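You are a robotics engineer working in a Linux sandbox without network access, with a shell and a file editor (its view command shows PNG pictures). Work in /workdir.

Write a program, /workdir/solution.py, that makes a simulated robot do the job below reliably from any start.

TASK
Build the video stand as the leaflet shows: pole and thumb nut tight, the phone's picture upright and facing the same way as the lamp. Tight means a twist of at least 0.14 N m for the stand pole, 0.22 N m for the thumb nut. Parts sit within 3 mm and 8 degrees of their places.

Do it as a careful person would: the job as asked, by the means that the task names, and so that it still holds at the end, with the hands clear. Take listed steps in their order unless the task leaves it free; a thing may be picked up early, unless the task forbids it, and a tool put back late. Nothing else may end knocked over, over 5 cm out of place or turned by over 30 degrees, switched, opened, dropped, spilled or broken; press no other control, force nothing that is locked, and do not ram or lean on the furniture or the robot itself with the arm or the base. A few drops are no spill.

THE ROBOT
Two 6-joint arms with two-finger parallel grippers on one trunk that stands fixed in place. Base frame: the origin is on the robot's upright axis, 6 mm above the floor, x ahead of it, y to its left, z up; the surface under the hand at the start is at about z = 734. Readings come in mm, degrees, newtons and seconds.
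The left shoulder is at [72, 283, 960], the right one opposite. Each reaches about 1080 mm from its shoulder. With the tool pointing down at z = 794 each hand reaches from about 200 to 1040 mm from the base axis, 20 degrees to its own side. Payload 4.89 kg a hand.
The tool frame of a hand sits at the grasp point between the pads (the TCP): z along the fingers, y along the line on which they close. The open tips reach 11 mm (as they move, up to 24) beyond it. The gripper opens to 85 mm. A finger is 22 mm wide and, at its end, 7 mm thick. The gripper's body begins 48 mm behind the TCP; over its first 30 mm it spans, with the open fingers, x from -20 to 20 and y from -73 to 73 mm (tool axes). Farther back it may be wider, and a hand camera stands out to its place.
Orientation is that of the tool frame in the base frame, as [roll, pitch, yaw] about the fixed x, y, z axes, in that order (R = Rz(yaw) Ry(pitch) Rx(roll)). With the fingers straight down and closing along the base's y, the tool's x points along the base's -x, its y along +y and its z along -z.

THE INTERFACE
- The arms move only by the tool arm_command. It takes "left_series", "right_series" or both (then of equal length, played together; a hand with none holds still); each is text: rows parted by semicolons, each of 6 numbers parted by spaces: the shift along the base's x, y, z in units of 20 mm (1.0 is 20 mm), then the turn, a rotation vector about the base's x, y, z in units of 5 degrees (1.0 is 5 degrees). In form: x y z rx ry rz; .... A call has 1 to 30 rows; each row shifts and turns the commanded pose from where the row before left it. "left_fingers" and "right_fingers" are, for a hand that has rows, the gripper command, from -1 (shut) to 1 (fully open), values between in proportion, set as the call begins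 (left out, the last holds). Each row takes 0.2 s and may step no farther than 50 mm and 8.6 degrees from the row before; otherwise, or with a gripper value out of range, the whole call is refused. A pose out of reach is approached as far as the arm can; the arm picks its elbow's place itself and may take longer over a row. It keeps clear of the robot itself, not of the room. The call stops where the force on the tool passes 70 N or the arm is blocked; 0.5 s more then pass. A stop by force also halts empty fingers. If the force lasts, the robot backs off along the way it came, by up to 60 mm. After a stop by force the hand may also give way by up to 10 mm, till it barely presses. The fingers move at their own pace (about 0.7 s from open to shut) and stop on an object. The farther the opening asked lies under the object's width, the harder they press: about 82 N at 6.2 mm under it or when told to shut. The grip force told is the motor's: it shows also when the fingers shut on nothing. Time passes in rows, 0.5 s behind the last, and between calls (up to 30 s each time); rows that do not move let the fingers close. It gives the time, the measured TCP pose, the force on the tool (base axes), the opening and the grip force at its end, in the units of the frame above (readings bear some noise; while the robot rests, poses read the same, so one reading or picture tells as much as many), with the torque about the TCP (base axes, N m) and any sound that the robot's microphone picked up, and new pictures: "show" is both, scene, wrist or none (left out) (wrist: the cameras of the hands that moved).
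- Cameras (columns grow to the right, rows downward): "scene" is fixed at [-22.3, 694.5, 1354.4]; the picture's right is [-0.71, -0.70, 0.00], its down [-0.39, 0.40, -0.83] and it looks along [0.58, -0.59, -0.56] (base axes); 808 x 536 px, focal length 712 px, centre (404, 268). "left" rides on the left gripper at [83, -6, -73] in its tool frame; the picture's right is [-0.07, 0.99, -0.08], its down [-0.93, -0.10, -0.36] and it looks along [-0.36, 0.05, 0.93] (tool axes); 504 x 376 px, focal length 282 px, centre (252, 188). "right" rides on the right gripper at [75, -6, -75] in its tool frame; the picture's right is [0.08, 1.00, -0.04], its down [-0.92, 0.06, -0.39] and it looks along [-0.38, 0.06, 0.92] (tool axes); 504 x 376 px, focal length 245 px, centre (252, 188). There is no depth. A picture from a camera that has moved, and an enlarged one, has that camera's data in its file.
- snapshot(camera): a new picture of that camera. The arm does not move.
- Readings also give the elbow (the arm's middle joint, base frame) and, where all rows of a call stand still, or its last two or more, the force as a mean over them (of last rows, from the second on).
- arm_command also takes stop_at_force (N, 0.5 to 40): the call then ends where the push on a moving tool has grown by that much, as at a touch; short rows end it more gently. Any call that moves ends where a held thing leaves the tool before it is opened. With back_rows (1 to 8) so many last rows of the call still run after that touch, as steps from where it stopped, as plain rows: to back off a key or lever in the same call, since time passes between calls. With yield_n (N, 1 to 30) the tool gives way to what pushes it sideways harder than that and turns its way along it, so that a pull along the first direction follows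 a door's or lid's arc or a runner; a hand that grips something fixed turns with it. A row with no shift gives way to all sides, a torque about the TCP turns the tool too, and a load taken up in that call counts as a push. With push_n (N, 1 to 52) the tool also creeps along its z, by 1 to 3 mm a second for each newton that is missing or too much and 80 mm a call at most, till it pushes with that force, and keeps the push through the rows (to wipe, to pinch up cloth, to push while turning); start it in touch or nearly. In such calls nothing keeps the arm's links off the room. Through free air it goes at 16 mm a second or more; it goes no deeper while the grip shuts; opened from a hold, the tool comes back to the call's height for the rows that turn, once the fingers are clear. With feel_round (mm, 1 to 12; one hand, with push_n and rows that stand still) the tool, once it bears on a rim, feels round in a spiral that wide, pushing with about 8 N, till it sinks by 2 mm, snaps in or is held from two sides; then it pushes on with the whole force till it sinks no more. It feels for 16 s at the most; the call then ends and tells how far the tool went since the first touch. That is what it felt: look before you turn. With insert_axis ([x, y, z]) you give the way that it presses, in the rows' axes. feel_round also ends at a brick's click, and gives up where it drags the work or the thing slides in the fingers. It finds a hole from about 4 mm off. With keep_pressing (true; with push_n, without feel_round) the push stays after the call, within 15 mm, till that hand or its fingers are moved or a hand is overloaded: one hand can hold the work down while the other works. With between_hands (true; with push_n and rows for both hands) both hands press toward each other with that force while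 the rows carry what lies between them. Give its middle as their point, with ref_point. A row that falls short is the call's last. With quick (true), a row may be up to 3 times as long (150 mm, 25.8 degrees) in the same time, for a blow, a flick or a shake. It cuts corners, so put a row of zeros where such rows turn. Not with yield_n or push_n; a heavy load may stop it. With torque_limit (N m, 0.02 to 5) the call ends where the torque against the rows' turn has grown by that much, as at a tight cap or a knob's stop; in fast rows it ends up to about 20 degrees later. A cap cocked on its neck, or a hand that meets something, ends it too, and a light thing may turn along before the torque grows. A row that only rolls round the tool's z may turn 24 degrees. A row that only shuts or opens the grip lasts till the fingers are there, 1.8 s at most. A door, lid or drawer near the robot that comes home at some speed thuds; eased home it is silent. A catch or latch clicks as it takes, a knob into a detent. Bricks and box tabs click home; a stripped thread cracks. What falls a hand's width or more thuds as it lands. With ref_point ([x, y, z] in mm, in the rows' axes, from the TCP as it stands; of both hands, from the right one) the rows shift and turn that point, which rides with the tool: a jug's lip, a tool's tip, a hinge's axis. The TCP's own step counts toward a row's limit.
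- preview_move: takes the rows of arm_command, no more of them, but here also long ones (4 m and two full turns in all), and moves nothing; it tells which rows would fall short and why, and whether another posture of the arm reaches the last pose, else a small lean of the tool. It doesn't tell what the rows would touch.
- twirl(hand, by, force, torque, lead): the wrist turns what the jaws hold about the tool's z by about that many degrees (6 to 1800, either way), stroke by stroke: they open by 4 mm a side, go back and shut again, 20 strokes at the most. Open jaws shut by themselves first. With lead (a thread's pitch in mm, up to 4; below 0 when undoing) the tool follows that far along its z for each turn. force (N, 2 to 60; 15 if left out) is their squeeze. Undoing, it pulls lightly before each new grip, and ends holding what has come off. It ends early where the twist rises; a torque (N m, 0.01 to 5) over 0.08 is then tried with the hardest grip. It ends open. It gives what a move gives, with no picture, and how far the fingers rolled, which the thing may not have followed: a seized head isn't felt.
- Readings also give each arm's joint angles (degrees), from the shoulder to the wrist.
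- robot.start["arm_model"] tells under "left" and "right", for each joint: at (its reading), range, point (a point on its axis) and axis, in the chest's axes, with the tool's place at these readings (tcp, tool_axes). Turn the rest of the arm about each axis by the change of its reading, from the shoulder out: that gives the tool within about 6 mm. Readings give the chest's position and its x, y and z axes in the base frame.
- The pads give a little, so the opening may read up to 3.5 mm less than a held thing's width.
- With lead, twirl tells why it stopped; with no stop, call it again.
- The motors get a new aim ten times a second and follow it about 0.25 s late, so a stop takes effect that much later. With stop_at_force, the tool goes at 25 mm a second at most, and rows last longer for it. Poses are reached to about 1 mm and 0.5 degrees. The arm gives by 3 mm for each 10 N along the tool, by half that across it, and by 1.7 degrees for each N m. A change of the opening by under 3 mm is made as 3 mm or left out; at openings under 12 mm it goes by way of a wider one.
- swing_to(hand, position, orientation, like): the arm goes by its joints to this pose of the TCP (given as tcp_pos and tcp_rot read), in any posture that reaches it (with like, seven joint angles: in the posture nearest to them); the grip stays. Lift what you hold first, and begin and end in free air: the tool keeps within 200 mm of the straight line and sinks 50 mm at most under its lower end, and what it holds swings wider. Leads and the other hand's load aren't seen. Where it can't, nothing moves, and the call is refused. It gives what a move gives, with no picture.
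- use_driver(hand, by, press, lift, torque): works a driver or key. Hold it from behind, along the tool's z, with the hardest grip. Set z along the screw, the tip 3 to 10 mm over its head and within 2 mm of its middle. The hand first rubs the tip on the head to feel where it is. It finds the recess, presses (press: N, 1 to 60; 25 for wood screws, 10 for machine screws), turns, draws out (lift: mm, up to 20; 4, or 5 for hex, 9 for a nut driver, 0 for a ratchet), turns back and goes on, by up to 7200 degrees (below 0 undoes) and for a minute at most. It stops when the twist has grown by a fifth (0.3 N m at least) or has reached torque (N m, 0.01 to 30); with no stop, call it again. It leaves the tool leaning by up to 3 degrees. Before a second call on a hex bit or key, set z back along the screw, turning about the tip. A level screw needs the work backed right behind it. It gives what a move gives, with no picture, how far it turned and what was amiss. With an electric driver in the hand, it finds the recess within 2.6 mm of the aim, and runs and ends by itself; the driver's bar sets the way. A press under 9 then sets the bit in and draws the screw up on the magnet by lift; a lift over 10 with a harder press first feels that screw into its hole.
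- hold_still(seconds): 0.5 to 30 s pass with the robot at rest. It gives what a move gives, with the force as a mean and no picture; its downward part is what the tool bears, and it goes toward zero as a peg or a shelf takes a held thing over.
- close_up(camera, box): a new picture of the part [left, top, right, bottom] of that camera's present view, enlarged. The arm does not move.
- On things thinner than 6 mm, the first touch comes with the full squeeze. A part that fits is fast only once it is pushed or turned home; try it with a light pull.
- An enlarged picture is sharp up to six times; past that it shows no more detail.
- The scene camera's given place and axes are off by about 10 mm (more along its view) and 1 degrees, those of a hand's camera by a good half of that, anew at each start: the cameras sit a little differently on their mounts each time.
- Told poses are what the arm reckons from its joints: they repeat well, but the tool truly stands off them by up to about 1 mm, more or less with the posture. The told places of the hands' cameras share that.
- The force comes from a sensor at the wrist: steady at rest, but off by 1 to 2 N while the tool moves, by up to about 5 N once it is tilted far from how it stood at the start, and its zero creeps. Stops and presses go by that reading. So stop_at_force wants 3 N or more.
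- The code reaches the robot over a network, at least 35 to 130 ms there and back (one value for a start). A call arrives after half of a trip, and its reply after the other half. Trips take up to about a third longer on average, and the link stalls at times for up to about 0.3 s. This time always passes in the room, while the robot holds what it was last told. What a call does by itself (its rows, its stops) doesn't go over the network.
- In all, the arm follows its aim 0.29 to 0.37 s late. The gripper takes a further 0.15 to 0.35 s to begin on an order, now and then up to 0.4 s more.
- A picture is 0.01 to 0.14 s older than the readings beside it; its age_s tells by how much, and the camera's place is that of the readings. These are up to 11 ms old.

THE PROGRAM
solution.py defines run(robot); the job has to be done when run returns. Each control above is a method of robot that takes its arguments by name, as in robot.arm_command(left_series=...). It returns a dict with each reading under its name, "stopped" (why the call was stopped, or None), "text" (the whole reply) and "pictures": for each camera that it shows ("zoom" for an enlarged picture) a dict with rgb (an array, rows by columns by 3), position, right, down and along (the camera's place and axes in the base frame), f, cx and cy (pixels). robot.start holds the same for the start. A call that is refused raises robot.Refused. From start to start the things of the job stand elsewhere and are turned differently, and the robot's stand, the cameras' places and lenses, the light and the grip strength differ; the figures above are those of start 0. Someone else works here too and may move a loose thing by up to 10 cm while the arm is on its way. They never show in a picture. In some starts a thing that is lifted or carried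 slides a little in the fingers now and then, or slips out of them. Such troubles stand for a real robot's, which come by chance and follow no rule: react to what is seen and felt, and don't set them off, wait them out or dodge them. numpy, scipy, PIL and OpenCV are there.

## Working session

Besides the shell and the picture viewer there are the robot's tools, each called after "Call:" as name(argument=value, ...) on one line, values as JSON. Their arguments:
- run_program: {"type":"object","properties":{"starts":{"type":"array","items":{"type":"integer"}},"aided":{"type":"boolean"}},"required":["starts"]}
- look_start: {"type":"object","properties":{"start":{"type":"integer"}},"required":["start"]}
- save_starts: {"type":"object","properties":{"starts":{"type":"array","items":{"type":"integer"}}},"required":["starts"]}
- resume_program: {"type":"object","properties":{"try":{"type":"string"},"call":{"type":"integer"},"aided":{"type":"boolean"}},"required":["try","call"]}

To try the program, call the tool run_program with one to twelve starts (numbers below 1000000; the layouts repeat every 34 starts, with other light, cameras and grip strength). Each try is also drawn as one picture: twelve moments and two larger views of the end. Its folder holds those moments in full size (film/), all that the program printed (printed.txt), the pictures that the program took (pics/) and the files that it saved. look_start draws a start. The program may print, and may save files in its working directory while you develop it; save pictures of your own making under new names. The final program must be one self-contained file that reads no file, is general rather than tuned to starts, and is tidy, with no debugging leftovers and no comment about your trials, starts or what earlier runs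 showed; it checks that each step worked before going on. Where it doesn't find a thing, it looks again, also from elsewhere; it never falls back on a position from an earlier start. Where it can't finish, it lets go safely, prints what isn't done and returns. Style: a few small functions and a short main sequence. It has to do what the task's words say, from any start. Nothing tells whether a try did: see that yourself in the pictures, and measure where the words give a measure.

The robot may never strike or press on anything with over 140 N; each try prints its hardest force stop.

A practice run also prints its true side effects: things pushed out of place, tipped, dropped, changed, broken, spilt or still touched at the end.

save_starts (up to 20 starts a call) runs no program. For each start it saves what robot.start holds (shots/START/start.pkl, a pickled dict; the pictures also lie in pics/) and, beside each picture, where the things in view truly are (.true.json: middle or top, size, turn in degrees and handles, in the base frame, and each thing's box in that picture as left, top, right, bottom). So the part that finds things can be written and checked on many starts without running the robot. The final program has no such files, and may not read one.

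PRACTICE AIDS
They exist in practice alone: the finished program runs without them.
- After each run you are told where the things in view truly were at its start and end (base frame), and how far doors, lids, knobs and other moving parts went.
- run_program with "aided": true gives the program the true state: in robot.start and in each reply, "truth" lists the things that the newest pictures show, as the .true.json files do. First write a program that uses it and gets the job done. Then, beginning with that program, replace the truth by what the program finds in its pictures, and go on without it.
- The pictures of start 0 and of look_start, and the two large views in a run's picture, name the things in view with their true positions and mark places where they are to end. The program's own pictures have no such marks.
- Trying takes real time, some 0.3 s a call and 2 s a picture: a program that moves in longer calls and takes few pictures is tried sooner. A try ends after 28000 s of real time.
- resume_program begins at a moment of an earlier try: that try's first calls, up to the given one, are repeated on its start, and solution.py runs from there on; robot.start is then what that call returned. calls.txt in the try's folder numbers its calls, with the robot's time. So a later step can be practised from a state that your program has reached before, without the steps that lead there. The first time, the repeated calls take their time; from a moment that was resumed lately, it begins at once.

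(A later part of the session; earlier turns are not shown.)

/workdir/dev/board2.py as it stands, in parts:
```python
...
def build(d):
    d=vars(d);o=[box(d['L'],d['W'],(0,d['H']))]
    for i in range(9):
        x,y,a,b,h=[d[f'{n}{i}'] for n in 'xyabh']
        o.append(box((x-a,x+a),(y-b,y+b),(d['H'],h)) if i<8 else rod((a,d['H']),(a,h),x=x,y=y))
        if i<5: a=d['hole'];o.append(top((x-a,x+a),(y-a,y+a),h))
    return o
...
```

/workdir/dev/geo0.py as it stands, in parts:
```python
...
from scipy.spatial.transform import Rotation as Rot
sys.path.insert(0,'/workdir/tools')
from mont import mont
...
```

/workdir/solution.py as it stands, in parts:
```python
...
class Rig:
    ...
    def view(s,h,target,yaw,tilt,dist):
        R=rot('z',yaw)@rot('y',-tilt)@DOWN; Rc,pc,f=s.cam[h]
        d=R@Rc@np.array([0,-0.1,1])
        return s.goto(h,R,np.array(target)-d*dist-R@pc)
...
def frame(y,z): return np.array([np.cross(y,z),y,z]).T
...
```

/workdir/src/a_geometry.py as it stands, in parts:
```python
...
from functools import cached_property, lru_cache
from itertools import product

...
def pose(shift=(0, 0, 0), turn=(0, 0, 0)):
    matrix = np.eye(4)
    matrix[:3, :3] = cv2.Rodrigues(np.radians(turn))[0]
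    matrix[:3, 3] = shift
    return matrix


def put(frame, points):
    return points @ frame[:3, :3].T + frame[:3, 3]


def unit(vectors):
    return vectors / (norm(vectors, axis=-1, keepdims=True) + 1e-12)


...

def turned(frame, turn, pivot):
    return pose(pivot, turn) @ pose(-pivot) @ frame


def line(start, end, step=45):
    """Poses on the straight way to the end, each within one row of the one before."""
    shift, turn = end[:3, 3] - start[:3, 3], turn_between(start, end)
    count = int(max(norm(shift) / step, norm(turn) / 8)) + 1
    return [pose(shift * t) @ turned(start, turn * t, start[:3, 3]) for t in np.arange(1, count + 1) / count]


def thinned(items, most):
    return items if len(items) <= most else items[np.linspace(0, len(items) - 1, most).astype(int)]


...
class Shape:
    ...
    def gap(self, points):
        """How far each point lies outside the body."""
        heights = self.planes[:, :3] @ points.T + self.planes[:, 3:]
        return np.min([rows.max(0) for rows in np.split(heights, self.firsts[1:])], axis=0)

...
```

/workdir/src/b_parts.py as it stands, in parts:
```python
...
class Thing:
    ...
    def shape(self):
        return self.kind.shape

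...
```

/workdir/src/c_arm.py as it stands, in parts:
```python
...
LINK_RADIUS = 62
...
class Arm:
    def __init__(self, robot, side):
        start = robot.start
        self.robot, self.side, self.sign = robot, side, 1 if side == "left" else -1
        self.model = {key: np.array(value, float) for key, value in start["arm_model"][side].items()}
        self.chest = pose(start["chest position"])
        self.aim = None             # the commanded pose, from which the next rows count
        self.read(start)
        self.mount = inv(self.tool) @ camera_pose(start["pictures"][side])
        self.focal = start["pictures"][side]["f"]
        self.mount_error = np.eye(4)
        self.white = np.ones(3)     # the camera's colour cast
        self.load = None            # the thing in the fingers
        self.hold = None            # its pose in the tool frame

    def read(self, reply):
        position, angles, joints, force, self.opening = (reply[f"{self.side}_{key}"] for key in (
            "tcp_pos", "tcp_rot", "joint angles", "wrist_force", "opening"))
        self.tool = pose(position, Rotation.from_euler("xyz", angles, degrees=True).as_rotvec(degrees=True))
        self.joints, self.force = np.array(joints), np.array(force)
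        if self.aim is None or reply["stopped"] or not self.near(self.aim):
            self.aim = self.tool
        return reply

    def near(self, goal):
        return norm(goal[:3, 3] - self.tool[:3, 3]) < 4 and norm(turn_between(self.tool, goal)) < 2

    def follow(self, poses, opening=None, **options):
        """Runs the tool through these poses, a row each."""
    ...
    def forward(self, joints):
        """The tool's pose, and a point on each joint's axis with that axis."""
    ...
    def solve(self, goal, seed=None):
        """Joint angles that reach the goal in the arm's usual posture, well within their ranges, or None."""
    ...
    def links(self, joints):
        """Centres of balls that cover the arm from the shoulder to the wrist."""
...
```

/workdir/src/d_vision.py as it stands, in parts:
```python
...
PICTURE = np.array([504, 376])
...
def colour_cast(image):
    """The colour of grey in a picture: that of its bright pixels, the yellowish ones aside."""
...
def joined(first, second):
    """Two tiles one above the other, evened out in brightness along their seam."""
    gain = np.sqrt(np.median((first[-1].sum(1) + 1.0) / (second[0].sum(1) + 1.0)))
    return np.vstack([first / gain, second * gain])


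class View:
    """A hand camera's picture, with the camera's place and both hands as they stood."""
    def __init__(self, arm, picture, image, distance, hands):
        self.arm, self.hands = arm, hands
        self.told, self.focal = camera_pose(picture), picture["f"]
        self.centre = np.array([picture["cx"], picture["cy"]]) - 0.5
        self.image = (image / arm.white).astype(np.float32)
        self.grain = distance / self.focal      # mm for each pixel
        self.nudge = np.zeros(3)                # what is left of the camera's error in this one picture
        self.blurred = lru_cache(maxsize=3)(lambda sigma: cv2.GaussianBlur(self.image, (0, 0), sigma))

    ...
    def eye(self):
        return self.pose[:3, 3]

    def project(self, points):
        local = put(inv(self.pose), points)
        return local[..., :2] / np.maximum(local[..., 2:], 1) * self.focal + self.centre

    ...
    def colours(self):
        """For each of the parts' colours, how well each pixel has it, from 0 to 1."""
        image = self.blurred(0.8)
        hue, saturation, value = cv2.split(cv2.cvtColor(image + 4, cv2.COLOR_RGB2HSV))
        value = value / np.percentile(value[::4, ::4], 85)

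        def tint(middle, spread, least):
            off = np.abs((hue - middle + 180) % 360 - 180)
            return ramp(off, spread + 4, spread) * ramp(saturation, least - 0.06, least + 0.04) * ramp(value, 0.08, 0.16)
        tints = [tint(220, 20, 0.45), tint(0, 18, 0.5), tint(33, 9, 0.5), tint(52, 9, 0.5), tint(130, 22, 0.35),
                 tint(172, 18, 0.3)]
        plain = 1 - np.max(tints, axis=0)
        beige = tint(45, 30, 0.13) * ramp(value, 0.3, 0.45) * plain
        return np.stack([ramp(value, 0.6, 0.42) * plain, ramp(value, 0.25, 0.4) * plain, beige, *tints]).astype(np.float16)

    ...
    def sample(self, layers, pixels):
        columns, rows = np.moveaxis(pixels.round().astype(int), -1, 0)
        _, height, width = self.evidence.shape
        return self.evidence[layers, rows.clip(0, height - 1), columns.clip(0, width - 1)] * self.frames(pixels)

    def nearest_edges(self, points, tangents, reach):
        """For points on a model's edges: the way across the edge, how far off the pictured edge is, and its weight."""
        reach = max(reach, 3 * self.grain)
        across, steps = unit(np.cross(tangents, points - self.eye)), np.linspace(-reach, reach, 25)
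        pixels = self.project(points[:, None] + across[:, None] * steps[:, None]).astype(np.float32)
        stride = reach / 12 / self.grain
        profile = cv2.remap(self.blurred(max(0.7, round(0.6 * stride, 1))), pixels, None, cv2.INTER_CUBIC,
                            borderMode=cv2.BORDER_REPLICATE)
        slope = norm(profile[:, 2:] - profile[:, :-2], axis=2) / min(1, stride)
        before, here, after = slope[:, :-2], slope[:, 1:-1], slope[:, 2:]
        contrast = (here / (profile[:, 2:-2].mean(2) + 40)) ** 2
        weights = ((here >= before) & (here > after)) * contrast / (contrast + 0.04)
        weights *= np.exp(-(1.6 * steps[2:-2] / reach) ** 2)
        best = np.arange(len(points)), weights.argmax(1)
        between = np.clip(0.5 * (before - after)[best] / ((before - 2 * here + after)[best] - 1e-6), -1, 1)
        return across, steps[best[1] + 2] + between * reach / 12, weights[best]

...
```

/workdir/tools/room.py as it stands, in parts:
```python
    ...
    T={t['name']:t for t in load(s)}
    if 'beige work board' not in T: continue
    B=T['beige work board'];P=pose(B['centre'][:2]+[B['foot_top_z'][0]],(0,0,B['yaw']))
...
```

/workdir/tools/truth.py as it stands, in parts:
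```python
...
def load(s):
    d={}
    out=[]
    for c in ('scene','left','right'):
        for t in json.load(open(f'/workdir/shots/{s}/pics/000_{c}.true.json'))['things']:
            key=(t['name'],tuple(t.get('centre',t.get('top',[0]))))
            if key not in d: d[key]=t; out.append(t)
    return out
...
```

```bash
cd /workdir && cat solution.py | head -150; ls dev runs tools; cat tools/truth.py tools/mont.py; cat dev/base0.py
```

```text
import numpy as np, pickle, time, os
from scipy.spatial.transform import Rotation as Rot
def rot(axis,deg): return Rot.from_euler(axis,deg,degrees=True).as_matrix()
DOWN=np.diag([-1.,1,-1])
class Rig:
    def __init__(s,robot):
        s.robot=robot; s.r=robot.start; s.shots=[]; s.model=robot.start.get('arm_model') or pickle.load(open('/workdir/shots/0/start.pkl','rb'))['arm_model']; s.cam={}
        for h in ('left','right'):
            if h in s.r['pictures']: c=s.r['pictures'][h]
            else: c=robot.snapshot(camera=h)['pictures'][h]
            R,p=s.pose(h)
            s.cam[h]=(R.T@np.array([c['right'],c['down'],c['along']]).T,R.T@(c['position']-p),c['f'])
    def pose(s,h): return Rot.from_euler('xyz',s.r[h+'_tcp_rot'],degrees=True).as_matrix(),np.array(s.r[h+'_tcp_pos'],float)
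    def move(s,h,R,p,step=45,fingers=None,**kw):
        R0,p0=s.pose(h); w=Rot.from_matrix(R@R0.T).as_rotvec(degrees=True); d=p-p0
        n=int(max(np.linalg.norm(d)/step,np.linalg.norm(w)/8))+1
        row=' '.join('%.5f'%v for v in np.r_[d/20,w/5]/n)
        if fingers is not None: kw[h+'_fingers']=fingers
        while n>0:
            s.r=s.robot.arm_command(**{h+'_series':';'.join([row]*min(n,30))},**kw); n-=30
            if s.r['stopped']: print('stopped',s.r['stopped']); break
        return s.r
    def swing(s,h,R,p):
        s.r=s.robot.swing_to(hand=h,position=[float(x) for x in p],orientation=[float(x) for x in Rot.from_matrix(R).as_euler('xyz',degrees=True)])
    def fk(s,h,q):
        m=s.model[h]; R=np.eye(3); t=np.array([0,0,960.]); P=[];A=[]
        for pt,ax,d in zip(np.array(m['point']),np.array(m['axis']),np.radians(np.array(q)-m['at'])):
            P.append(R@pt+t);A.append(R@ax)
            Q=Rot.from_rotvec(ax*d).as_matrix(); t=t+R@(pt-Q@pt); R=R@Q
        return R@np.array(m['tool_axes']).T,R@m['tcp']+t,np.array(P),np.array(A)
    def ik(s,h,R,p):
        q=np.array(s.model[h]['at'],float)
        for i in range(60):
            R0,p0,P,A=s.fk(h,q); e=np.r_[p-p0,300*Rot.from_matrix(R@R0.T).as_rotvec()]
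            if np.linalg.norm(e)<0.5:
                q[6]=(q[6]+180)%360-180
                lo,hi=np.array(s.model[h]['range']).T
                return q if np.all(((q>lo+6)&(q<hi-6))|(lo==hi)) else None
            J=np.r_[np.cross(A,p0-P).T,300*A.T]; d=np.degrees(np.linalg.solve(J.T@J+10*np.eye(7),J.T@e)); q+=d*min(1,20/np.abs(d).max())
    def goto(s,h,R,p,**kw):
        q=s.ik(h,R,p)
        if q is None: print('unreachable',p); return False
        R0,p0=s.pose(h); q0=np.array(s.r[h+'_joint angles'])
        n=int(max(np.linalg.norm(p-p0)/45,np.degrees(Rot.from_matrix(R@R0.T).magnitude())/8))+1
        while True:
            Rs=Rot.from_matrix([R0]+[s.fk(h,q0+(q-q0)*i/n)[0] for i in range(1,n)]+[R]); w=(Rs[1:]*Rs[:-1].inv()).as_rotvec(degrees=True)
            if np.linalg.norm(w,axis=1).max()<8.4: break
            n+=1
        rows=[' '.join('%.5f'%v for v in np.r_[(p-p0)/n/20,x/5]) for x in w]
        for i in range(0,n,30):
            s.r=s.robot.arm_command(**{h+'_series':';'.join(rows[i:i+30])},**kw)
            if not s.r['text'].startswith('t:') or not s.r['text'].rstrip().endswith(']]'): print(s.r['text'])
        R1,p1=s.pose(h)
        s.err=np.r_[p1-p,Rot.from_matrix(R1@R.T).as_rotvec(degrees=True)].round(2)
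        return True
    def view(s,h,target,yaw,tilt,dist):
        R=rot('z',yaw)@rot('y',-tilt)@DOWN; Rc,pc,f=s.cam[h]
        d=R@Rc@np.array([0,-0.1,1])
        return s.goto(h,R,np.array(target)-d*dist-R@pc)
    def shot(s,h,tag,target=None,size=None):
        if target is None: r=s.robot.snapshot(camera=h); c=r['pictures'][h]
        else:
            if h=='scene':
                c=s.robot.start['pictures']['scene']; q=np.array([c['right'],c['down'],c['along']])@(np.array(target)-c['position']);f=c['f'];W,H=808,536
            else:
                R,p=s.pose(h);Rc,pc,f=s.cam[h]; q=Rc.T@(R.T@(np.array(target)-p)-pc);W,H=504,376
            u=q[:2]/q[2]*f+[W/2,H/2]; hh=min(max(size/2/q[2]*f,H/12),H/2); ww=hh*W/H
            u=np.clip(u,[ww,hh],[W-ww,H-hh])
            r=s.robot.close_up(camera=h,box=[float(x) for x in (u[0]-ww,u[1]-hh,u[0]+ww,u[1]+hh)]); c=r['pictures']['zoom']
        c=dict(c); c['tag']=tag;c['hand']=h
        if h!='scene': c['tool']=s.pose(h)
        c['tools']={k:s.pose(k) for k in ('left','right')}
        s.shots.append(c); return r
    def save(s,**kw): pickle.dump(dict(shots=s.shots,**kw),open('shots.pkl','wb'))
np.set_printoptions(precision=1,suppress=True,linewidth=200)
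FIX,PT,_,_=pickle.load(open('/workdir/dev/dims.pkl','rb'))
UP=np.array([0,0,1.])
def brief(tag,r,h):
    t=r['text']; extra=[l for l in t.split('\n') if not l.startswith(('t:','left_','right_','chest','left joints allow','right joints allow'))]
    print(tag,'t',r['t'],r[h+'_tcp_pos'],r[h+'_tcp_rot'],'F',r[h+'_wrist_force'],'M',r[h+'_moment'],'open',r[h+'_opening'],r[h+'_grip_force'],'|',r['stopped'],extra)
def fingers(g,h,w):
    g.r=g.robot.arm_command(**{h+'_series':'0 0 0 0 0 0',h+'_fingers':w/42.5-1}); return g.r
def frame(y,z): return np.array([np.cross(y,z),y,z]).T
def still(g): g.r=g.robot.hold_still(seconds=0.5); return g.r
def shift(g,h,d,n=1,w=(0,0,0),pad=0,tag=None,**kw):
    row=' '.join('%.5f'%v for v in np.r_[np.array(d)/20,np.array(w)/5]/n)
    g.r=g.robot.arm_command(**{h+'_series':';'.join([row]*n+['0 0 0 0 0 0']*pad)},**kw)
    if tag: brief(tag,g.r,h)
    return g.r
def tru(g,*names):
    r=g.robot.snapshot(camera='right')
    print('   TRUE',[(t['name'],t['centre'],t.get('yaw'),t.get('tilt'),t.get('foot_top_z')) for t in r['truth'] if t['name'] in names])
import cv2
SURVEY=[((330,260,1090),0,0),((480,340,1090),-90,0),((620,280,1090),0,10),((640,200,1090),0,-25),((560,60,1090),90,15)]
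def run(robot):
    g=Rig(robot); out=[]; t0=time.time()
    g.goto('right',DOWN,np.array([330,-330,1150.]))
    for h,s in (('left',1),('right',-1)):
        for p,yaw,tilt in SURVEY:
            g.goto(h,rot('z',yaw*s)@rot('y',-tilt)@DOWN,np.array(p)*[1.,s,1]); still(g)
            if np.abs(g.err).max()>3: print('short',h,p,g.err,g.r['stopped'])
            P=[robot.close_up(camera=h,box=[x,y,x+252,y+188])['pictures']['zoom'] for y in (0,188) for x in (0,252)]
            c=dict(P[0]); c['rgb']=np.vstack([np.hstack([P[i]['rgb'],P[i+1]['rgb']]) for i in (0,2)]); c['hand']=h; c['tools']={k:g.pose(k) for k in ('left','right')}
            out.append(c)
        g.goto(h,DOWN,np.array([330,330*s,1150.]))
    truth={(t['name'],t['centre'][1]//40 if t['name']=='riser' else 0):t for t in robot.start['truth']}
    for t in robot.snapshot(camera='scene')['truth']:
        if t['name']!='riser': truth[t['name'],0]=t
    st={k:v for k,v in robot.start.items()}
    for c in st['pictures'].values(): c['rgb']=c['rgb'][:1,:1]
    pickle.dump(dict(shots=out,truth=list(truth.values()),start=st),open('survey.pkl','wb')); print(time.time()-t0)
dev:
base0.py
board.py
board2.py
cal0.py
dims.pkl
dims.py
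exp_common.py
geo0.py

runs:
003_start0
004_start8
005_start8
006_start8
007_start8
008_start8
009_start16
009_start21

tools:
grid.py
leaf.py
mont.py
room.py
show.py
truth.py
import json,glob,os
def load(s):
    d={}
    out=[]
    for c in ('scene','left','right'):
        for t in json.load(open(f'/workdir/shots/{s}/pics/000_{c}.true.json'))['things']:
            key=(t['name'],tuple(t.get('centre',t.get('top',[0]))))
            if key not in d: d[key]=t; out.append(t)
    return out
S=sorted(int(x) for x in os.listdir('/workdir/shots') if os.path.exists(f'/workdir/shots/{x}/start.pkl'))
import sys,cv2,numpy as np
def mont(files,out,cols=3,scale=1.0,labels=None):
    ims=[cv2.imread(f) if isinstance(f,str) else f for f in files]
    ims=[cv2.resize(i,None,fx=scale,fy=scale,interpolation=cv2.INTER_AREA if scale<1 else cv2.INTER_CUBIC) for i in ims]
    h=max(i.shape[0] for i in ims);w=max(i.shape[1] for i in ims)
    rows=(len(ims)+cols-1)//cols
    M=np.zeros((rows*h,cols*w,3),np.uint8)
    for k,i in enumerate(ims):
        r,c=divmod(k,cols);M[r*h:r*h+i.shape[0],c*w:c*w+i.shape[1]]=i
        l=labels[k] if labels else (files[k][-28:] if isinstance(files[k],str) else str(k))
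        cv2.putText(M,str(l),(c*w+3,r*h+14),0,0.45,(0,0,0),3);cv2.putText(M,str(l),(c*w+3,r*h+14),0,0.45,(0,255,255),1)
    cv2.imwrite(out,M)
if __name__=='__main__':
    mont(sys.argv[4:],sys.argv[1],int(sys.argv[2]),float(sys.argv[3]))
import numpy as np, pickle, time, os
from scipy.spatial.transform import Rotation as Rot
def rot(axis,deg): return Rot.from_euler(axis,deg,degrees=True).as_matrix()
DOWN=np.diag([-1.,1,-1])
class Rig:
    def __init__(s,robot):
        s.robot=robot; s.r=robot.start; s.shots=[]; s.model=robot.start.get('arm_model') or pickle.load(open('/workdir/shots/0/start.pkl','rb'))['arm_model']; s.cam={}
        for h in ('left','right'):
            if h in s.r['pictures']: c=s.r['pictures'][h]
            else: c=robot.snapshot(camera=h)['pictures'][h]
            R,p=s.pose(h)
            s.cam[h]=(R.T@np.array([c['right'],c['down'],c['along']]).T,R.T@(c['position']-p),c['f'])
    def pose(s,h): return Rot.from_euler('xyz',s.r[h+'_tcp_rot'],degrees=True).as_matrix(),np.array(s.r[h+'_tcp_pos'],float)
    def move(s,h,R,p,step=45,fingers=None,**kw):
        R0,p0=s.pose(h); w=Rot.from_matrix(R@R0.T).as_rotvec(degrees=True); d=p-p0
        n=int(max(np.linalg.norm(d)/step,np.linalg.norm(w)/8))+1
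        row=' '.join('%.5f'%v for v in np.r_[d/20,w/5]/n)
        if fingers is not None: kw[h+'_fingers']=fingers
        while n>0:
            s.r=s.robot.arm_command(**{h+'_series':';'.join([row]*min(n,30))},**kw); n-=30
            if s.r['stopped']: print('stopped',s.r['stopped']); break
        return s.r
    def swing(s,h,R,p):
        s.r=s.robot.swing_to(hand=h,position=[float(x) for x in p],orientation=[float(x) for x in Rot.from_matrix(R).as_euler('xyz',degrees=True)])
    def fk(s,h,q):
        m=s.model[h]; R=np.eye(3); t=np.array([0,0,960.]); P=[];A=[]
        for pt,ax,d in zip(np.array(m['point']),np.array(m['axis']),np.radians(np.array(q)-m['at'])):
            P.append(R@pt+t);A.append(R@ax)
            Q=Rot.from_rotvec(ax*d).as_matrix(); t=t+R@(pt-Q@pt); R=R@Q
        return R@np.array(m['tool_axes']).T,R@m['tcp']+t,np.array(P),np.array(A)
    def ik(s,h,R,p):
        q=np.array(s.model[h]['at'],float)
        for i in range(60):
            R0,p0,P,A=s.fk(h,q); e=np.r_[p-p0,300*Rot.from_matrix(R@R0.T).as_rotvec()]
            if np.linalg.norm(e)<0.5:
                q[6]=(q[6]+180)%360-180
                lo,hi=np.array(s.model[h]['range']).T
                return q if np.all(((q>lo+6)&(q<hi-6))|(lo==hi)) else None
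            J=np.r_[np.cross(A,p0-P).T,300*A.T]; d=np.degrees(np.linalg.solve(J.T@J+10*np.eye(7),J.T@e)); q+=d*min(1,20/np.abs(d).max())
    def goto(s,h,R,p,**kw):
        q=s.ik(h,R,p)
        if q is None: print('unreachable',p); return False
        R0,p0=s.pose(h); q0=np.array(s.r[h+'_joint angles'])
        n=int(max(np.linalg.norm(p-p0)/45,np.degrees(Rot.from_matrix(R@R0.T).magnitude())/8))+1
        while True:
            Rs=Rot.from_matrix([R0]+[s.fk(h,q0+(q-q0)*i/n)[0] for i in range(1,n)]+[R]); w=(Rs[1:]*Rs[:-1].inv()).as_rotvec(degrees=True)
            if np.linalg.norm(w,axis=1).max()<8.4: break
            n+=1
        rows=[' '.join('%.5f'%v for v in np.r_[(p-p0)/n/20,x/5]) for x in w]
        for i in range(0,n,30):
            s.r=s.robot.arm_command(**{h+'_series':';'.join(rows[i:i+30])},**kw)
            if not s.r['text'].startswith('t:') or not s.r['text'].rstrip().endswith(']]'): print(s.r['text'])
        R1,p1=s.pose(h)
        s.err=np.r_[p1-p,Rot.from_matrix(R1@R.T).as_rotvec(degrees=True)].round(2)
        return True
    def view(s,h,target,yaw,tilt,dist):
        R=rot('z',yaw)@rot('y',-tilt)@DOWN; Rc,pc,f=s.cam[h]
        d=R@Rc@np.array([0,-0.1,1])
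        return s.goto(h,R,np.array(target)-d*dist-R@pc)
    def shot(s,h,tag,target=None,size=None):
        if target is None: r=s.robot.snapshot(camera=h); c=r['pictures'][h]
        else:
            if h=='scene':
                c=s.robot.start['pictures']['scene']; q=np.array([c['right'],c['down'],c['along']])@(np.array(target)-c['position']);f=c['f'];W,H=808,536
            else:
                R,p=s.pose(h);Rc,pc,f=s.cam[h]; q=Rc.T@(R.T@(np.array(target)-p)-pc);W,H=504,376
            u=q[:2]/q[2]*f+[W/2,H/2]; hh=min(max(size/2/q[2]*f,H/12),H/2); ww=hh*W/H
            u=np.clip(u,[ww,hh],[W-ww,H-hh])
            r=s.robot.close_up(camera=h,box=[float(x) for x in (u[0]-ww,u[1]-hh,u[0]+ww,u[1]+hh)]); c=r['pictures']['zoom']
        c=dict(c); c['tag']=tag;c['hand']=h
        if h!='scene': c['tool']=s.pose(h)
        c['tools']={k:s.pose(k) for k in ('left','right')}
        s.shots.append(c); return r
    def save(s,**kw): pickle.dump(dict(shots=s.shots,**kw),open('shots.pkl','wb'))
```

View /workdir/start0/pics/000_scene.png

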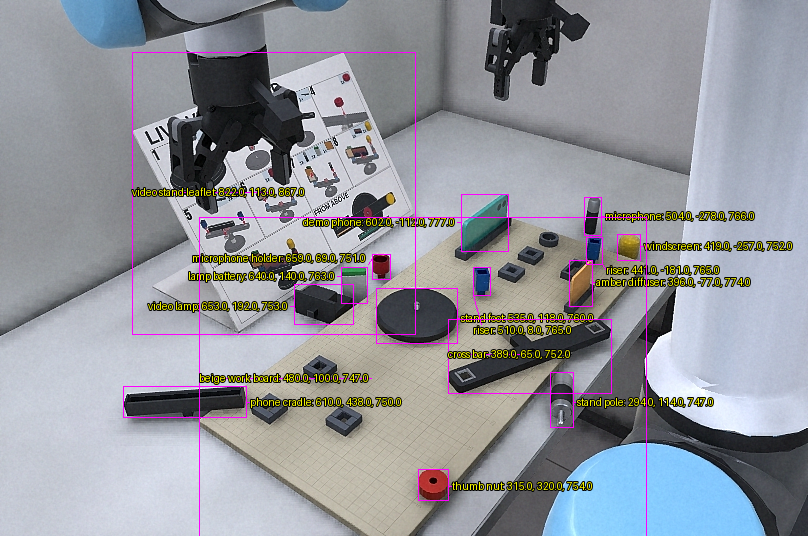

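```bash
cd /workdir && df -h . | tail -1 && free -m && cat > src/e_bench.py <<'EOF'
# ---------------------------------------------------------------- moving about and looking

TABLE_ABOUT = 734
PARK = np.array([330, 330, 1150])
SIGHT = unit(np.array([0, -0.15, 1]))       # where in its picture a camera has the thing that it looks at


def vantages(arm, target, bearings, slants, distances):
    """Tool poses from which the camera looks at the target along a bearing, slanted from the plumb line."""
    camera = arm.mount @ arm.mount_error
    for distance, slant, bearing, side in product(distances, slants, bearings, (1, -1)):
        tool = pose(turn=Z * (bearing + 90 - 90 * side)) @ pose(turn=Y * (193 - side * slant))
        yield pose(target - put(tool @ camera, distance * SIGHT)) @ tool


class Space:
    """The free room among the table, some things and, if given, the other arm."""

    def __init__(self, bench, things, other=None):
        self.bench = bench
        bodies = [(thing.shape, thing.frame) for thing in things] + ([(other.hand, other.tool)] if other else [])
        self.points = np.vstack([put(frame, shape.cloud) for shape, frame in bodies])
        self.tree = KDTree(self.points)
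        self.balls = other.links(other.joints) if other else np.zeros((1, 3))

    def round(self, shape, frame):
        """The least gap round a body."""
        near = self.points[self.tree.query_ball_point(put(frame, shape.middle), shape.radius + 30)]
        corners = put(frame, shape.corners)
        return min(shape.gap(put(inv(frame), near)).min(initial=99), (corners[:, 2] - self.bench.ground(corners)).min(),
                   shape.gap(put(inv(frame), self.balls)).min() - LINK_RADIUS)

    def round_links(self, arm, joints):
        """The least gap round the arm's links, which also keep to the robot's front and the board's surroundings."""
        balls = arm.links(joints)
        gaps = [self.tree.query(balls, distance_upper_bound=200)[0], balls[:, 2] - self.bench.ground(balls),
                norm(balls[:, None] - self.balls, axis=2).min(1) - LINK_RADIUS, norm(balls[:, :2], axis=1) - 110]
        if self.bench.board.pose is not None:
            local = put(inv(self.bench.board.pose), balls)
            gaps += [BOARD_HALF[0] + 380 - np.abs(local[:, 0]), BOARD_HALF[1] + 350 - local[:, 1]]
        return np.min(gaps) - LINK_RADIUS


class Bench:
    """The robot and what it knows of the things before it."""

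    def __init__(self, robot):
        self.robot = robot
        self.arms = [Arm(robot, "left"), Arm(robot, "right")]
        self.board, self.leaflet, self.parts = Thing("work board", BOARD), Thing("leaflet", LEAFLET), kit()

    def other(self, arm):
        return self.arms[arm is self.arms[0]]

    def things(self, *but):
        """The things whose places are known."""
        return [thing for thing in (self.board, self.leaflet, *self.parts) if thing.pose is not None and thing not in but]

    def ground(self, points):
        """The height of the board or the table under each point."""
        if self.board.pose is None:
            return np.full(points.shape[:-1], TABLE_ABOUT + BOARD_TOP)
        local = put(inv(self.board.frame), points)
        local[..., 2] = BOARD_TOP * (np.abs(local[..., :2]) < BOARD_HALF).all(-1)
        return put(self.board.frame, local)[..., 2]

    def route(self, arm, goal):
        """Poses that take the hand to the goal, over whatever is in the way, or None."""
        if arm.solve(goal) is None:
            return None
        space = Space(self, self.things(arm.load), self.other(arm))

        def room(tool):
            return min(space.round(shape, tool @ frame) for shape, frame in arm.bodies)
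        margin = min(25, room(arm.aim) - 2, room(goal) - 2)
        if room(goal) < 2:
            return None
        for height in np.r_[0, min(arm.aim[2, 3], goal[2, 3]) + np.arange(50, 400, 50)]:
            rise, sink = (pose(Z * max(0, height - end[2, 3])) @ end for end in (arm.aim, goal))
            first, last = arm.solve(rise, arm.joints) if height else arm.joints, arm.solve(sink)
            if first is None or last is None:
                continue
            swing = np.linspace(first, last, int(np.abs(last - first).max() / 3) + 2)
            stations = [arm.aim, rise, *(arm.forward(joints)[0] for joints in swing[1:-1]), sink, goal]
            if all(space.round_links(arm, joints) > 15 for joints in swing[:0:-3]) and all(
                    room(tool) >= margin for a, b in pairwise(stations) for tool in line(a, b, 25)):
                return in_rows(stations[:2]) + in_rows(stations[1:-1]) + in_rows(stations[-2:])
        return None

    def travel(self, arm, goals, opening=None):
        """Takes the hand to the first of the goals that it can get to."""
        for goal in goals:
            route = self.route(arm, goal)
            if route:
                arm.follow(route, opening)
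                self.settle()
                if arm.near(goal):
                    return True
        return False

    def park(self, arm):
        places = [pose(PARK * (1, arm.sign, 1) + shift, Y * 180) for shift in (0 * Z, 80 * Z, 120 * Y * arm.sign)]
        return arm.near(places[0]) or self.travel(arm, places)

    def settle(self):
        reply = self.robot.hold_still(seconds=0.5)
        for arm in self.arms:
            arm.read(reply)

    def picture(self, arm, centre, half):
        corners = np.r_[centre - half, centre + half].clip(0, np.tile(PICTURE, 2))
        return self.robot.close_up(camera=arm.side, box=corners.tolist())["pictures"]["zoom"]

    def wide_view(self, arm, distance):
        """All that the camera sees, in four enlarged tiles."""
        tiles = [[self.picture(arm, PICTURE * (x, y) / 4, PICTURE / 4) for y in (1, 3)] for x in (1, 3)]
        image = joined(*(joined(upper["rgb"], lower["rgb"]).swapaxes(0, 1) for upper, lower in tiles)).swapaxes(0, 1)
        if arm.white is None:
            arm.white = colour_cast(image)
        return View(arm, tiles[0][0], image, distance, [(each.hand, each.tool) for each in self.arms])

    def close_view(self, arm, target, span):
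        """An enlarged picture of so many mm round the target."""
        local = put(inv(arm.tool @ arm.mount @ arm.mount_error), target)
        half = np.clip(span / local[2] * arm.focal / PICTURE[1], 1 / 6, 1) * PICTURE / 2
        picture = self.picture(arm, np.clip(local[:2] / local[2] * arm.focal + PICTURE / 2, half, PICTURE - half), half)
        return View(arm, picture, picture["rgb"], local[2], [(each.hand, each.tool) for each in self.arms])


EOF
python - <<'EOF'
import re
p='/workdir/src/a_geometry.py'; s=open(p).read()
s=s.replace("from itertools import product","from itertools import pairwise, product")
s=s.replace('''def thinned(''','''def in_rows(stations):
    """A path through the stations in as few rows as the arm takes."""
    kept = [stations[0]]
    for here, after in pairwise(stations[1:]):
        if len(line(kept[-1], after)) > 2:
            kept.append(here)
    return [tool for a, b in pairwise(kept + stations[-1:]) for tool in line(a, b)]


def thinned(''')
open(p,'w').write(s)
p='/workdir/src/c_arm.py'; s=open(p).read()
s=s.replace("self.white = np.ones(3)     # the camera's colour cast","self.white = None           # the camera's colour cast")
s=s.replace('''        self.aim = None             # the commanded pose, from which the next rows count
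        self.read(start)
''','''        self.aim = None             # the commanded pose, from which the next rows count
        self.load = None            # the thing in the fingers
        self.hold = None            # its pose in the tool frame
        self.read(start)
''').replace('''colour cast
        self.load = None            # the thing in the fingers
        self.hold = None            # its pose in the tool frame
''','''colour cast

    @property
    def hand(self):
        return hand_shape(round(self.opening))

    @property
    def bodies(self):
        """The hand and its load, each with its frame on the tool."""
        return [(self.hand, np.eye(4))] + ([(self.load.shape, inv(self.tool) @ self.load.frame)] if self.load else [])
''').replace('''            self.aim = self.tool
        return reply
''','''            self.aim = self.tool
        if self.load:
            self.load.pose = self.tool @ self.hold
        return reply
''')
open(p,'w').write(s)
p='/workdir/src/d_vision.py'; s=open(p).read()
s=s.replace("self.image = (image / arm.white).astype(np.float32)","self.image = np.ascontiguousarray((image / arm.white).clip(0, 255).round(), np.uint8)")
s=s.replace("""        image = self.blurred(0.8)
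        hue, saturation, value = cv2.split(cv2.cvtColor(image + 4, cv2.COLOR_RGB2HSV))""","""        hue, saturation, value = cv2.split(cv2.cvtColor(self.blurred(0.8) + np.float32(4), cv2.COLOR_RGB2HSV))""")
s=s.replace("borderMode=cv2.BORDER_REPLICATE)","borderMode=cv2.BORDER_REPLICATE).astype(float)")
open(p,'w').write(s)
EOF
python --version
cat > src/f_search.py <<'EOF'
# ---------------------------------------------------------------- finding things


def find_board(bench):
    """A first pose of the board, from the beige that both cameras see from high up."""
    xs, ys = np.mgrid[100:1000:3, -600:600:3]
    plane = np.dstack([xs, ys, np.full(xs.shape, TABLE_ABOUT + BOARD_TOP)])
    views = []
    for arm in bench.arms:
        bench.travel(arm, vantages(arm, np.array([540, 200 * arm.sign, TABLE_ABOUT]), (0,), (0, 12), (500, 450)))
        views.append(bench.wide_view(arm, 500))
    beige = sum(view.sample(BEIGE, view.project(plane)).astype(int) for view in views) > 0
    labels = ndimage.label(ndimage.binary_opening(beige, iterations=3))[0]
    sizes = np.bincount(labels[labels > 0])
    centre, sides, yaw = cv2.minAreaRect(plane[sizes[labels] > sizes.max() / 5][:, :2].astype(np.float32))
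    yaw = (yaw + 90 * (sides[0] < sides[1])) % 180 - 180
    bench.board.pose, bench.board.size = pose((*centre, TABLE_ABOUT), Z * yaw), max(sides) / 2 / BOARD_HALF[0]
    return views


def sweep(bench, bearings):
    """Wide views of each half of the board and the table round it."""
    views = []
    for arm in bench.arms:
        bench.park(bench.other(arm))
        target = put(bench.board.pose, np.array([-200 * arm.sign, 20, 0]))
        for bearing in np.multiply(bearings, -arm.sign) + heading(bench.board.pose) + 90:
            if bench.travel(arm, vantages(arm, target, (bearing,), (27, 18, 9), (390, 440))):
                views.append(bench.wide_view(arm, 390))
    return views


EOF
python - <<'EOF'
p='/workdir/src/a_geometry.py'; s=open(p).read()
s=s.replace('''def turned(''','''def heading(frame):
    return np.degrees(np.arctan2(frame[1, 0], frame[0, 0]))


def turned(''')
open(p,'w').write(s)
EOF
cat > dev/hooks.py <<'EOF'
# ================================================================ dev hooks
import time, pickle, os, sys, json
np.set_printoptions(precision=1, suppress=True, linewidth=220)
T0 = time.time()
def log(*a): print(f"[{time.time()-T0:5.0f}|{time.process_time():4.0f}|c{Spy.n}]", *a, flush=True)
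class Spy:
    n = 0; truth = {}; last = None
    def __init__(s, robot):
        s._r = robot; s.Refused = robot.Refused; s.start = dict(robot.start); s.note(robot.start)
    def note(s, r):
        ts = r.get('truth') or []
        for name in {t['name'] for t in ts}:
            new = [t for t in ts if t['name'] == name]
            if name == 'riser' and len(new) == 1:
                old = Spy.truth.get(name, [])
                old = sorted(old, key=lambda t: -norm(np.subtract(t['centre'], new[0]['centre'])))[:1]
                new += [t for t in old if norm(np.subtract(t['centre'], new[0]['centre'])) > 15]
            Spy.truth[name] = new
    def __getattr__(s, name):
        def call(**kw):
            r = getattr(s._r, name)(**kw); Spy.n += 1; s.note(r); Spy.last = r
            if name not in ('close_up', 'snapshot'):
                extra = [l for l in r['text'].split('\n') if l and not l.startswith(('t:', 'left_', 'right_', 'chest', 'left joints allow', 'right joints allow', 'truth'))]
                if extra: log('   <', name, [k for k in kw if 'series' not in k], ' | '.join(extra)[:400])
            return r
        return call
def pack(views):
    return [dict(side=v.arm.side, told=v.told, focal=v.focal, centre=v.centre, grain=v.grain, white=v.arm.white, mount_error=v.arm.mount_error,
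                 png=cv2.imencode('.png', v.image)[1], hands=[(OPENING.get(id(s), 85), f) for s, f in v.hands]) for v in views]
OPENING = {}
_hand_shape = hand_shape
def hand_shape(*o):
    s = _hand_shape(*o); OPENING[id(s)] = o[0]; return s
def slim(start):
    st = dict(start); st['pictures'] = {k: dict(v, rgb=None) for k, v in start['pictures'].items()}; return st
EOF
cat > dev/main_survey.py <<'EOF'
def run(robot):
    robot = Spy(robot); bench = Bench(robot)
    views = find_board(bench); log('board', bench.board.pose[:3, 3], heading(bench.board.pose), bench.board.size, Spy.truth.get('beige work board'))
    views += sweep(bench, (0, 90, 180, -90)); log(len(views))
    pickle.dump(dict(views=pack(views), start=slim(robot.start), truth=Spy.truth, board=(bench.board.pose, bench.board.size)), open('survey.pkl', 'wb'))
EOF
cat > build.sh <<'EOF'
#!/bin/bash
# build.sh            -> final program;  build.sh dev [main]  -> with logging hooks (and another main)
cd /workdir
python - "$@" <<'PY'
import sys,glob
files=sorted(glob.glob('src/*.py'))
core="\n\n\n".join(open(f).read().strip("\n") for f in files)+"\n"
open('dev/core.py','w').write(core+"\n\n"+open('dev/hooks.py').read())
out=core
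if len(sys.argv)>1:
    for f in ['dev/hooks.py']+[f'dev/{n}.py' for n in sys.argv[2:]]: out+="\n\n"+open(f).read()
open('solution.py','w').write(out)
compile(out,'solution.py','exec')
PY
EOF
chmod +x build.sh && ./build.sh dev main_survey && wc -l solution.py
```

```text
/dev/vda        252G  1.8G   80G   3% /
               total        used        free      shared  buff/cache   available
Mem:            3984         258        3819          13          61        3726
Swap:              0           0           0
Python 3.13.15
906 solution.py
```

Call:
run_program(starts=[0,16], aided=true)

```text
start 0: the program ran to its end; ended at 61 s after 65 calls; force stops 0; side effects: none; picture: runs/010_start0/film.png
truly, at the start (base frame, mm): stand foot middle [535.0, 118.0, 760.0], turned -5.0 degrees; cross bar middle [389.0, 65.0, 752.0], turned 72.0 degrees; riser middle [510.0, 8.0, 765.0], turned -40.0 degrees; riser middle [441.0, -181.0, 765.0], turned -60.0 degrees; phone cradle middle [610.0, 438.0, 750.0], turned 50.0 degrees; demo phone middle [602.0, -112.0, 777.0], turned 98.0 degrees; video lamp middle [653.0, 192.0, 753.0], turned 17.0 degrees; amber diffuser middle [396.0, -77.0, 774.0], turned -82.0 degrees; lamp battery middle [640.0, 140.0, 763.0], turned 49.0 degrees; microphone holder middle [659.0, 69.0, 751.0], turned -36.0 degrees; microphone middle [504.0, -278.0, 766.0], turned -179.0 degrees; windscreen middle [419.0, -257.0, 752.0]; stand pole middle [294.0, 114.0, 747.0], turned 123.0 degrees; thumb nut middle [315.0, 320.0, 754.0], turned -149.0 degrees; video stand leaflet middle [822.0, 113.0, 867.0], turned -81.0 degrees; beige work board middle [480.0, 100.0, 747.0], turned -82.0 degrees
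truly, at the end (base frame, mm): stand foot middle [535.0, 118.0, 760.0], turned -5.0 degrees; cross bar middle [389.0, 65.0, 752.0], turned 72.0 degrees; riser middle [510.0, 8.0, 765.0], turned -40.0 degrees; riser middle [441.0, -181.0, 765.0], turned -60.0 degrees; phone cradle middle [610.0, 438.0, 750.0], turned 50.0 degrees; demo phone middle [602.0, -112.0, 777.0], turned 98.0 degrees; video lamp middle [653.0, 192.0, 753.0], turned 17.0 degrees; amber diffuser middle [396.0, -77.0, 774.0], turned -82.0 degrees; lamp battery middle [640.0, 140.0, 763.0], turned 49.0 degrees; microphone holder middle [659.0, 69.0, 751.0], turned -36.0 degrees; microphone middle [504.0, -278.0, 766.0], turned -179.0 degrees; windscreen middle [419.0, -257.0, 752.0]; stand pole middle [294.0, 114.0, 747.0], turned 123.0 degrees; thumb nut middle [315.0, 320.0, 754.0], turned -149.0 degrees; beige work board middle [480.0, 100.0, 747.0], turned -82.0 degrees; video stand leaflet middle [822.0, 113.0, 867.0], turned -81.0 degrees
[    6|   1|c12] board [476.9  92.1 734. ] -82.53943300247192 0.9766183564157197 [{'name': 'beige work board', 'centre': [480.0, 100.0, 747.0], 'size': [647.0, 294.0, 25.0], 'yaw': -82.0, 'tilt': 0, 'foot_top_z': [734.0, 760.0]}]
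[   42|   2|c65] 10

start 16: the program crashed; ended at 7 s after 12 calls; force stops 0; side effects: none; picture: runs/010_start16/film.png
truly, at the start (base frame, mm): stand foot middle [470.0, 27.0, 772.0], turned -163.0 degrees; cross bar middle [348.0, 78.0, 764.0], turned 102.0 degrees; riser middle [285.0, 430.0, 756.0], turned -94.0 degrees; riser middle [476.0, -148.0, 778.0], turned 76.0 degrees; phone cradle middle [590.0, 201.0, 755.0], turned -94.0 degrees; demo phone middle [517.0, -156.0, 790.0], turned 98.0 degrees; video lamp middle [564.0, 377.0, 777.0], turned -164.0 degrees; amber diffuser middle [340.0, -110.0, 786.0], turned -96.0 degrees; lamp battery middle [560.0, -95.0, 787.0], turned -83.0 degrees; microphone holder middle [326.0, -224.0, 775.0], turned 41.0 degrees; microphone middle [493.0, -317.0, 778.0], turned 56.0 degrees; windscreen middle [401.0, -236.0, 776.0]; stand pole middle [474.0, 149.0, 771.0], turned -57.0 degrees; thumb nut middle [237.0, 185.0, 754.0], turned -30.0 degrees; beige work board middle [418.0, 68.0, 759.0], turned -84.0 degrees; video stand leaflet middle [754.0, 96.0, 879.0], turned -94.0 degrees
truly, at the end (base frame, mm): stand foot middle [470.0, 27.0, 772.0], turned -163.0 degrees; cross bar middle [348.0, 78.0, 764.0], turned 102.0 degrees; riser middle [285.0, 430.0, 756.0], turned -94.0 degrees; riser middle [476.0, -148.0, 778.0], turned 76.0 degrees; phone cradle middle [590.0, 201.0, 755.0], turned -94.0 degrees; demo phone middle [517.0, -156.0, 790.0], turned 98.0 degrees; video lamp middle [564.0, 377.0, 777.0], turned -164.0 degrees; amber diffuser middle [340.0, -110.0, 786.0], turned -96.0 degrees; lamp battery middle [560.0, -95.0, 787.0], turned -83.0 degrees; microphone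 holder middle [326.0, -224.0, 775.0], turned 41.0 degrees; microphone middle [493.0, -317.0, 778.0], turned 56.0 degrees; windscreen middle [401.0, -236.0, 776.0]; stand pole middle [474.0, 149.0, 771.0], turned -57.0 degrees; thumb nut middle [237.0, 185.0, 754.0], turned -30.0 degrees; video stand leaflet middle [754.0, 96.0, 879.0], turned -94.0 degrees; beige work board middle [418.0, 68.0, 759.0], turned -84.0 degrees
Traceback (most recent call last):
  File "solution.py", line 904, in run
    views = find_board(bench); log('board', bench.board.pose[:3, 3], heading(bench.board.pose), bench.board.size, Spy.truth.get('beige work board'))
  File "solution.py", line 847, in find_board
    centre, sides, yaw = cv2.minAreaRect(plane[sizes[labels] > sizes.max() / 5][:, :2].astype(np.float32))
                                               ~~~~~^^^^^^^^
IndexError: index 0 is out of bounds for axis 0 with size 0
```

```bash
cd /workdir && ls runs/010_start16/pics runs/010_start16; python tools/mont.py view/a.png 4 0.7 runs/010_start16/pics/*zoom*.png
```

```text
runs/010_start16:
calls.txt
film
film.png
pics
printed.txt
solution.py

runs/010_start16/pics:
000_left.json
000_left.png
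000_right.json
000_right.png
000_scene.json
000_scene.png
003_zoom.json
003_zoom.png
004_zoom.json
004_zoom.png
005_zoom.json
005_zoom.png
006_zoom.json
006_zoom.png
010_zoom.json
010_zoom.png
011_zoom.json
011_zoom.png
012_zoom.json
012_zoom.png
013_zoom.json
013_zoom.png
```

View /workdir/view/a.png

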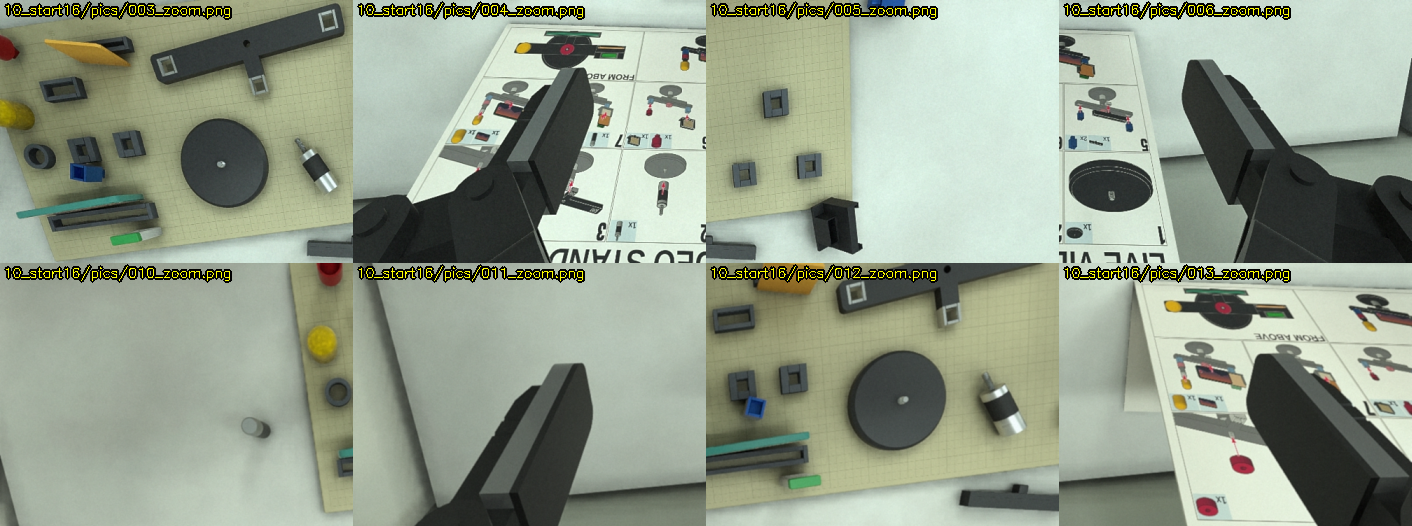

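```bash
cd /workdir && cat > dev/t1.py <<'EOF'
import sys; sys.path[:0]=['/workdir/dev','/workdir/tools']
from core import *
for ids in ((3,4,5,6),(10,11,12,13)):
    T=[cv2.imread(f'/workdir/runs/010_start16/pics/{i:03d}_zoom.png')[...,::-1] for i in ids]
    image = joined(*(joined(a,b).swapaxes(0, 1) for a,b in (T[:2],T[2:]))).swapaxes(0, 1)
    w=colour_cast(image); print(w.round(3).tolist())
    im=(image/w).astype(np.float32)
    hsv=cv2.cvtColor(cv2.GaussianBlur(im,(0,0),3)+4,cv2.COLOR_RGB2HSV)
    for p in ((200,200),(150,480),(200,600),(50,600),(300,700),(200,900),(100,100)): print(p,hsv[p].round(2).tolist())
EOF
python dev/t1.py
```

```text
[0.957, 1.048, 0.994]
(200, 200) [65.62999725341797, 0.029999999329447746, 66.5999984741211]
(150, 480) [47.810001373291016, 0.20000000298023224, 186.6999969482422]
(200, 600) [48.650001525878906, 0.1899999976158142, 187.41000366210938]
(50, 600) [47.16999816894531, 0.20000000298023224, 178.36000061035156]
(300, 700) [233.99000549316406, 0.029999999329447746, 37.4900016784668]
(200, 900) [341.3699951171875, 0.0, 228.80999755859375]
(100, 100) [46.02000045776367, 0.25, 131.3000030517578]
[0.98, 1.049, 0.971]
(200, 200) [31.700000762939453, 0.019999999552965164, 153.2899932861328]
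(150, 480) [48.060001373291016, 0.23000000417232513, 135.00999450683594]
(200, 600) [49.75, 0.20000000298023224, 135.2899932861328]
(50, 600) [42.65999984741211, 0.28999999165534973, 117.43000030517578]
(300, 700) [47.779998779296875, 0.18000000715255737, 191.3800048828125]
(200, 900) [44.0, 0.20999999344348907, 70.4000015258789]
(100, 100) [51.04999923706055, 0.009999999776482582, 160.9600067138672]
```

```bash
cd /workdir && cat > dev/t1.py <<'EOF'
import sys; sys.path[:0]=['/workdir/dev','/workdir/tools']
from core import *
from truth import S
from types import SimpleNamespace as NS
M=[]
for s in S:
    st=pickle.load(open(f'/workdir/shots/{s}/start.pkl','rb'))
    b=Bench(NS(start=st))
    for a in b.arms: M.append(np.r_[a.mount[:3,3],Rotation.from_matrix(a.mount[:3,:3]).as_euler('zxy',degrees=True)])
M=np.array(M); print(M.min(0),M.mean(0),M.max(0))
EOF
python dev/t1.py
```

```text
[ 73.1  -6.6 -79.6  83.9  -3.9 -30.3] [ 79.6  -0.4 -76.2  90.4  -0.3 -25.3] [ 86.3   6.4 -69.9  96.    3.8 -20.6]
```

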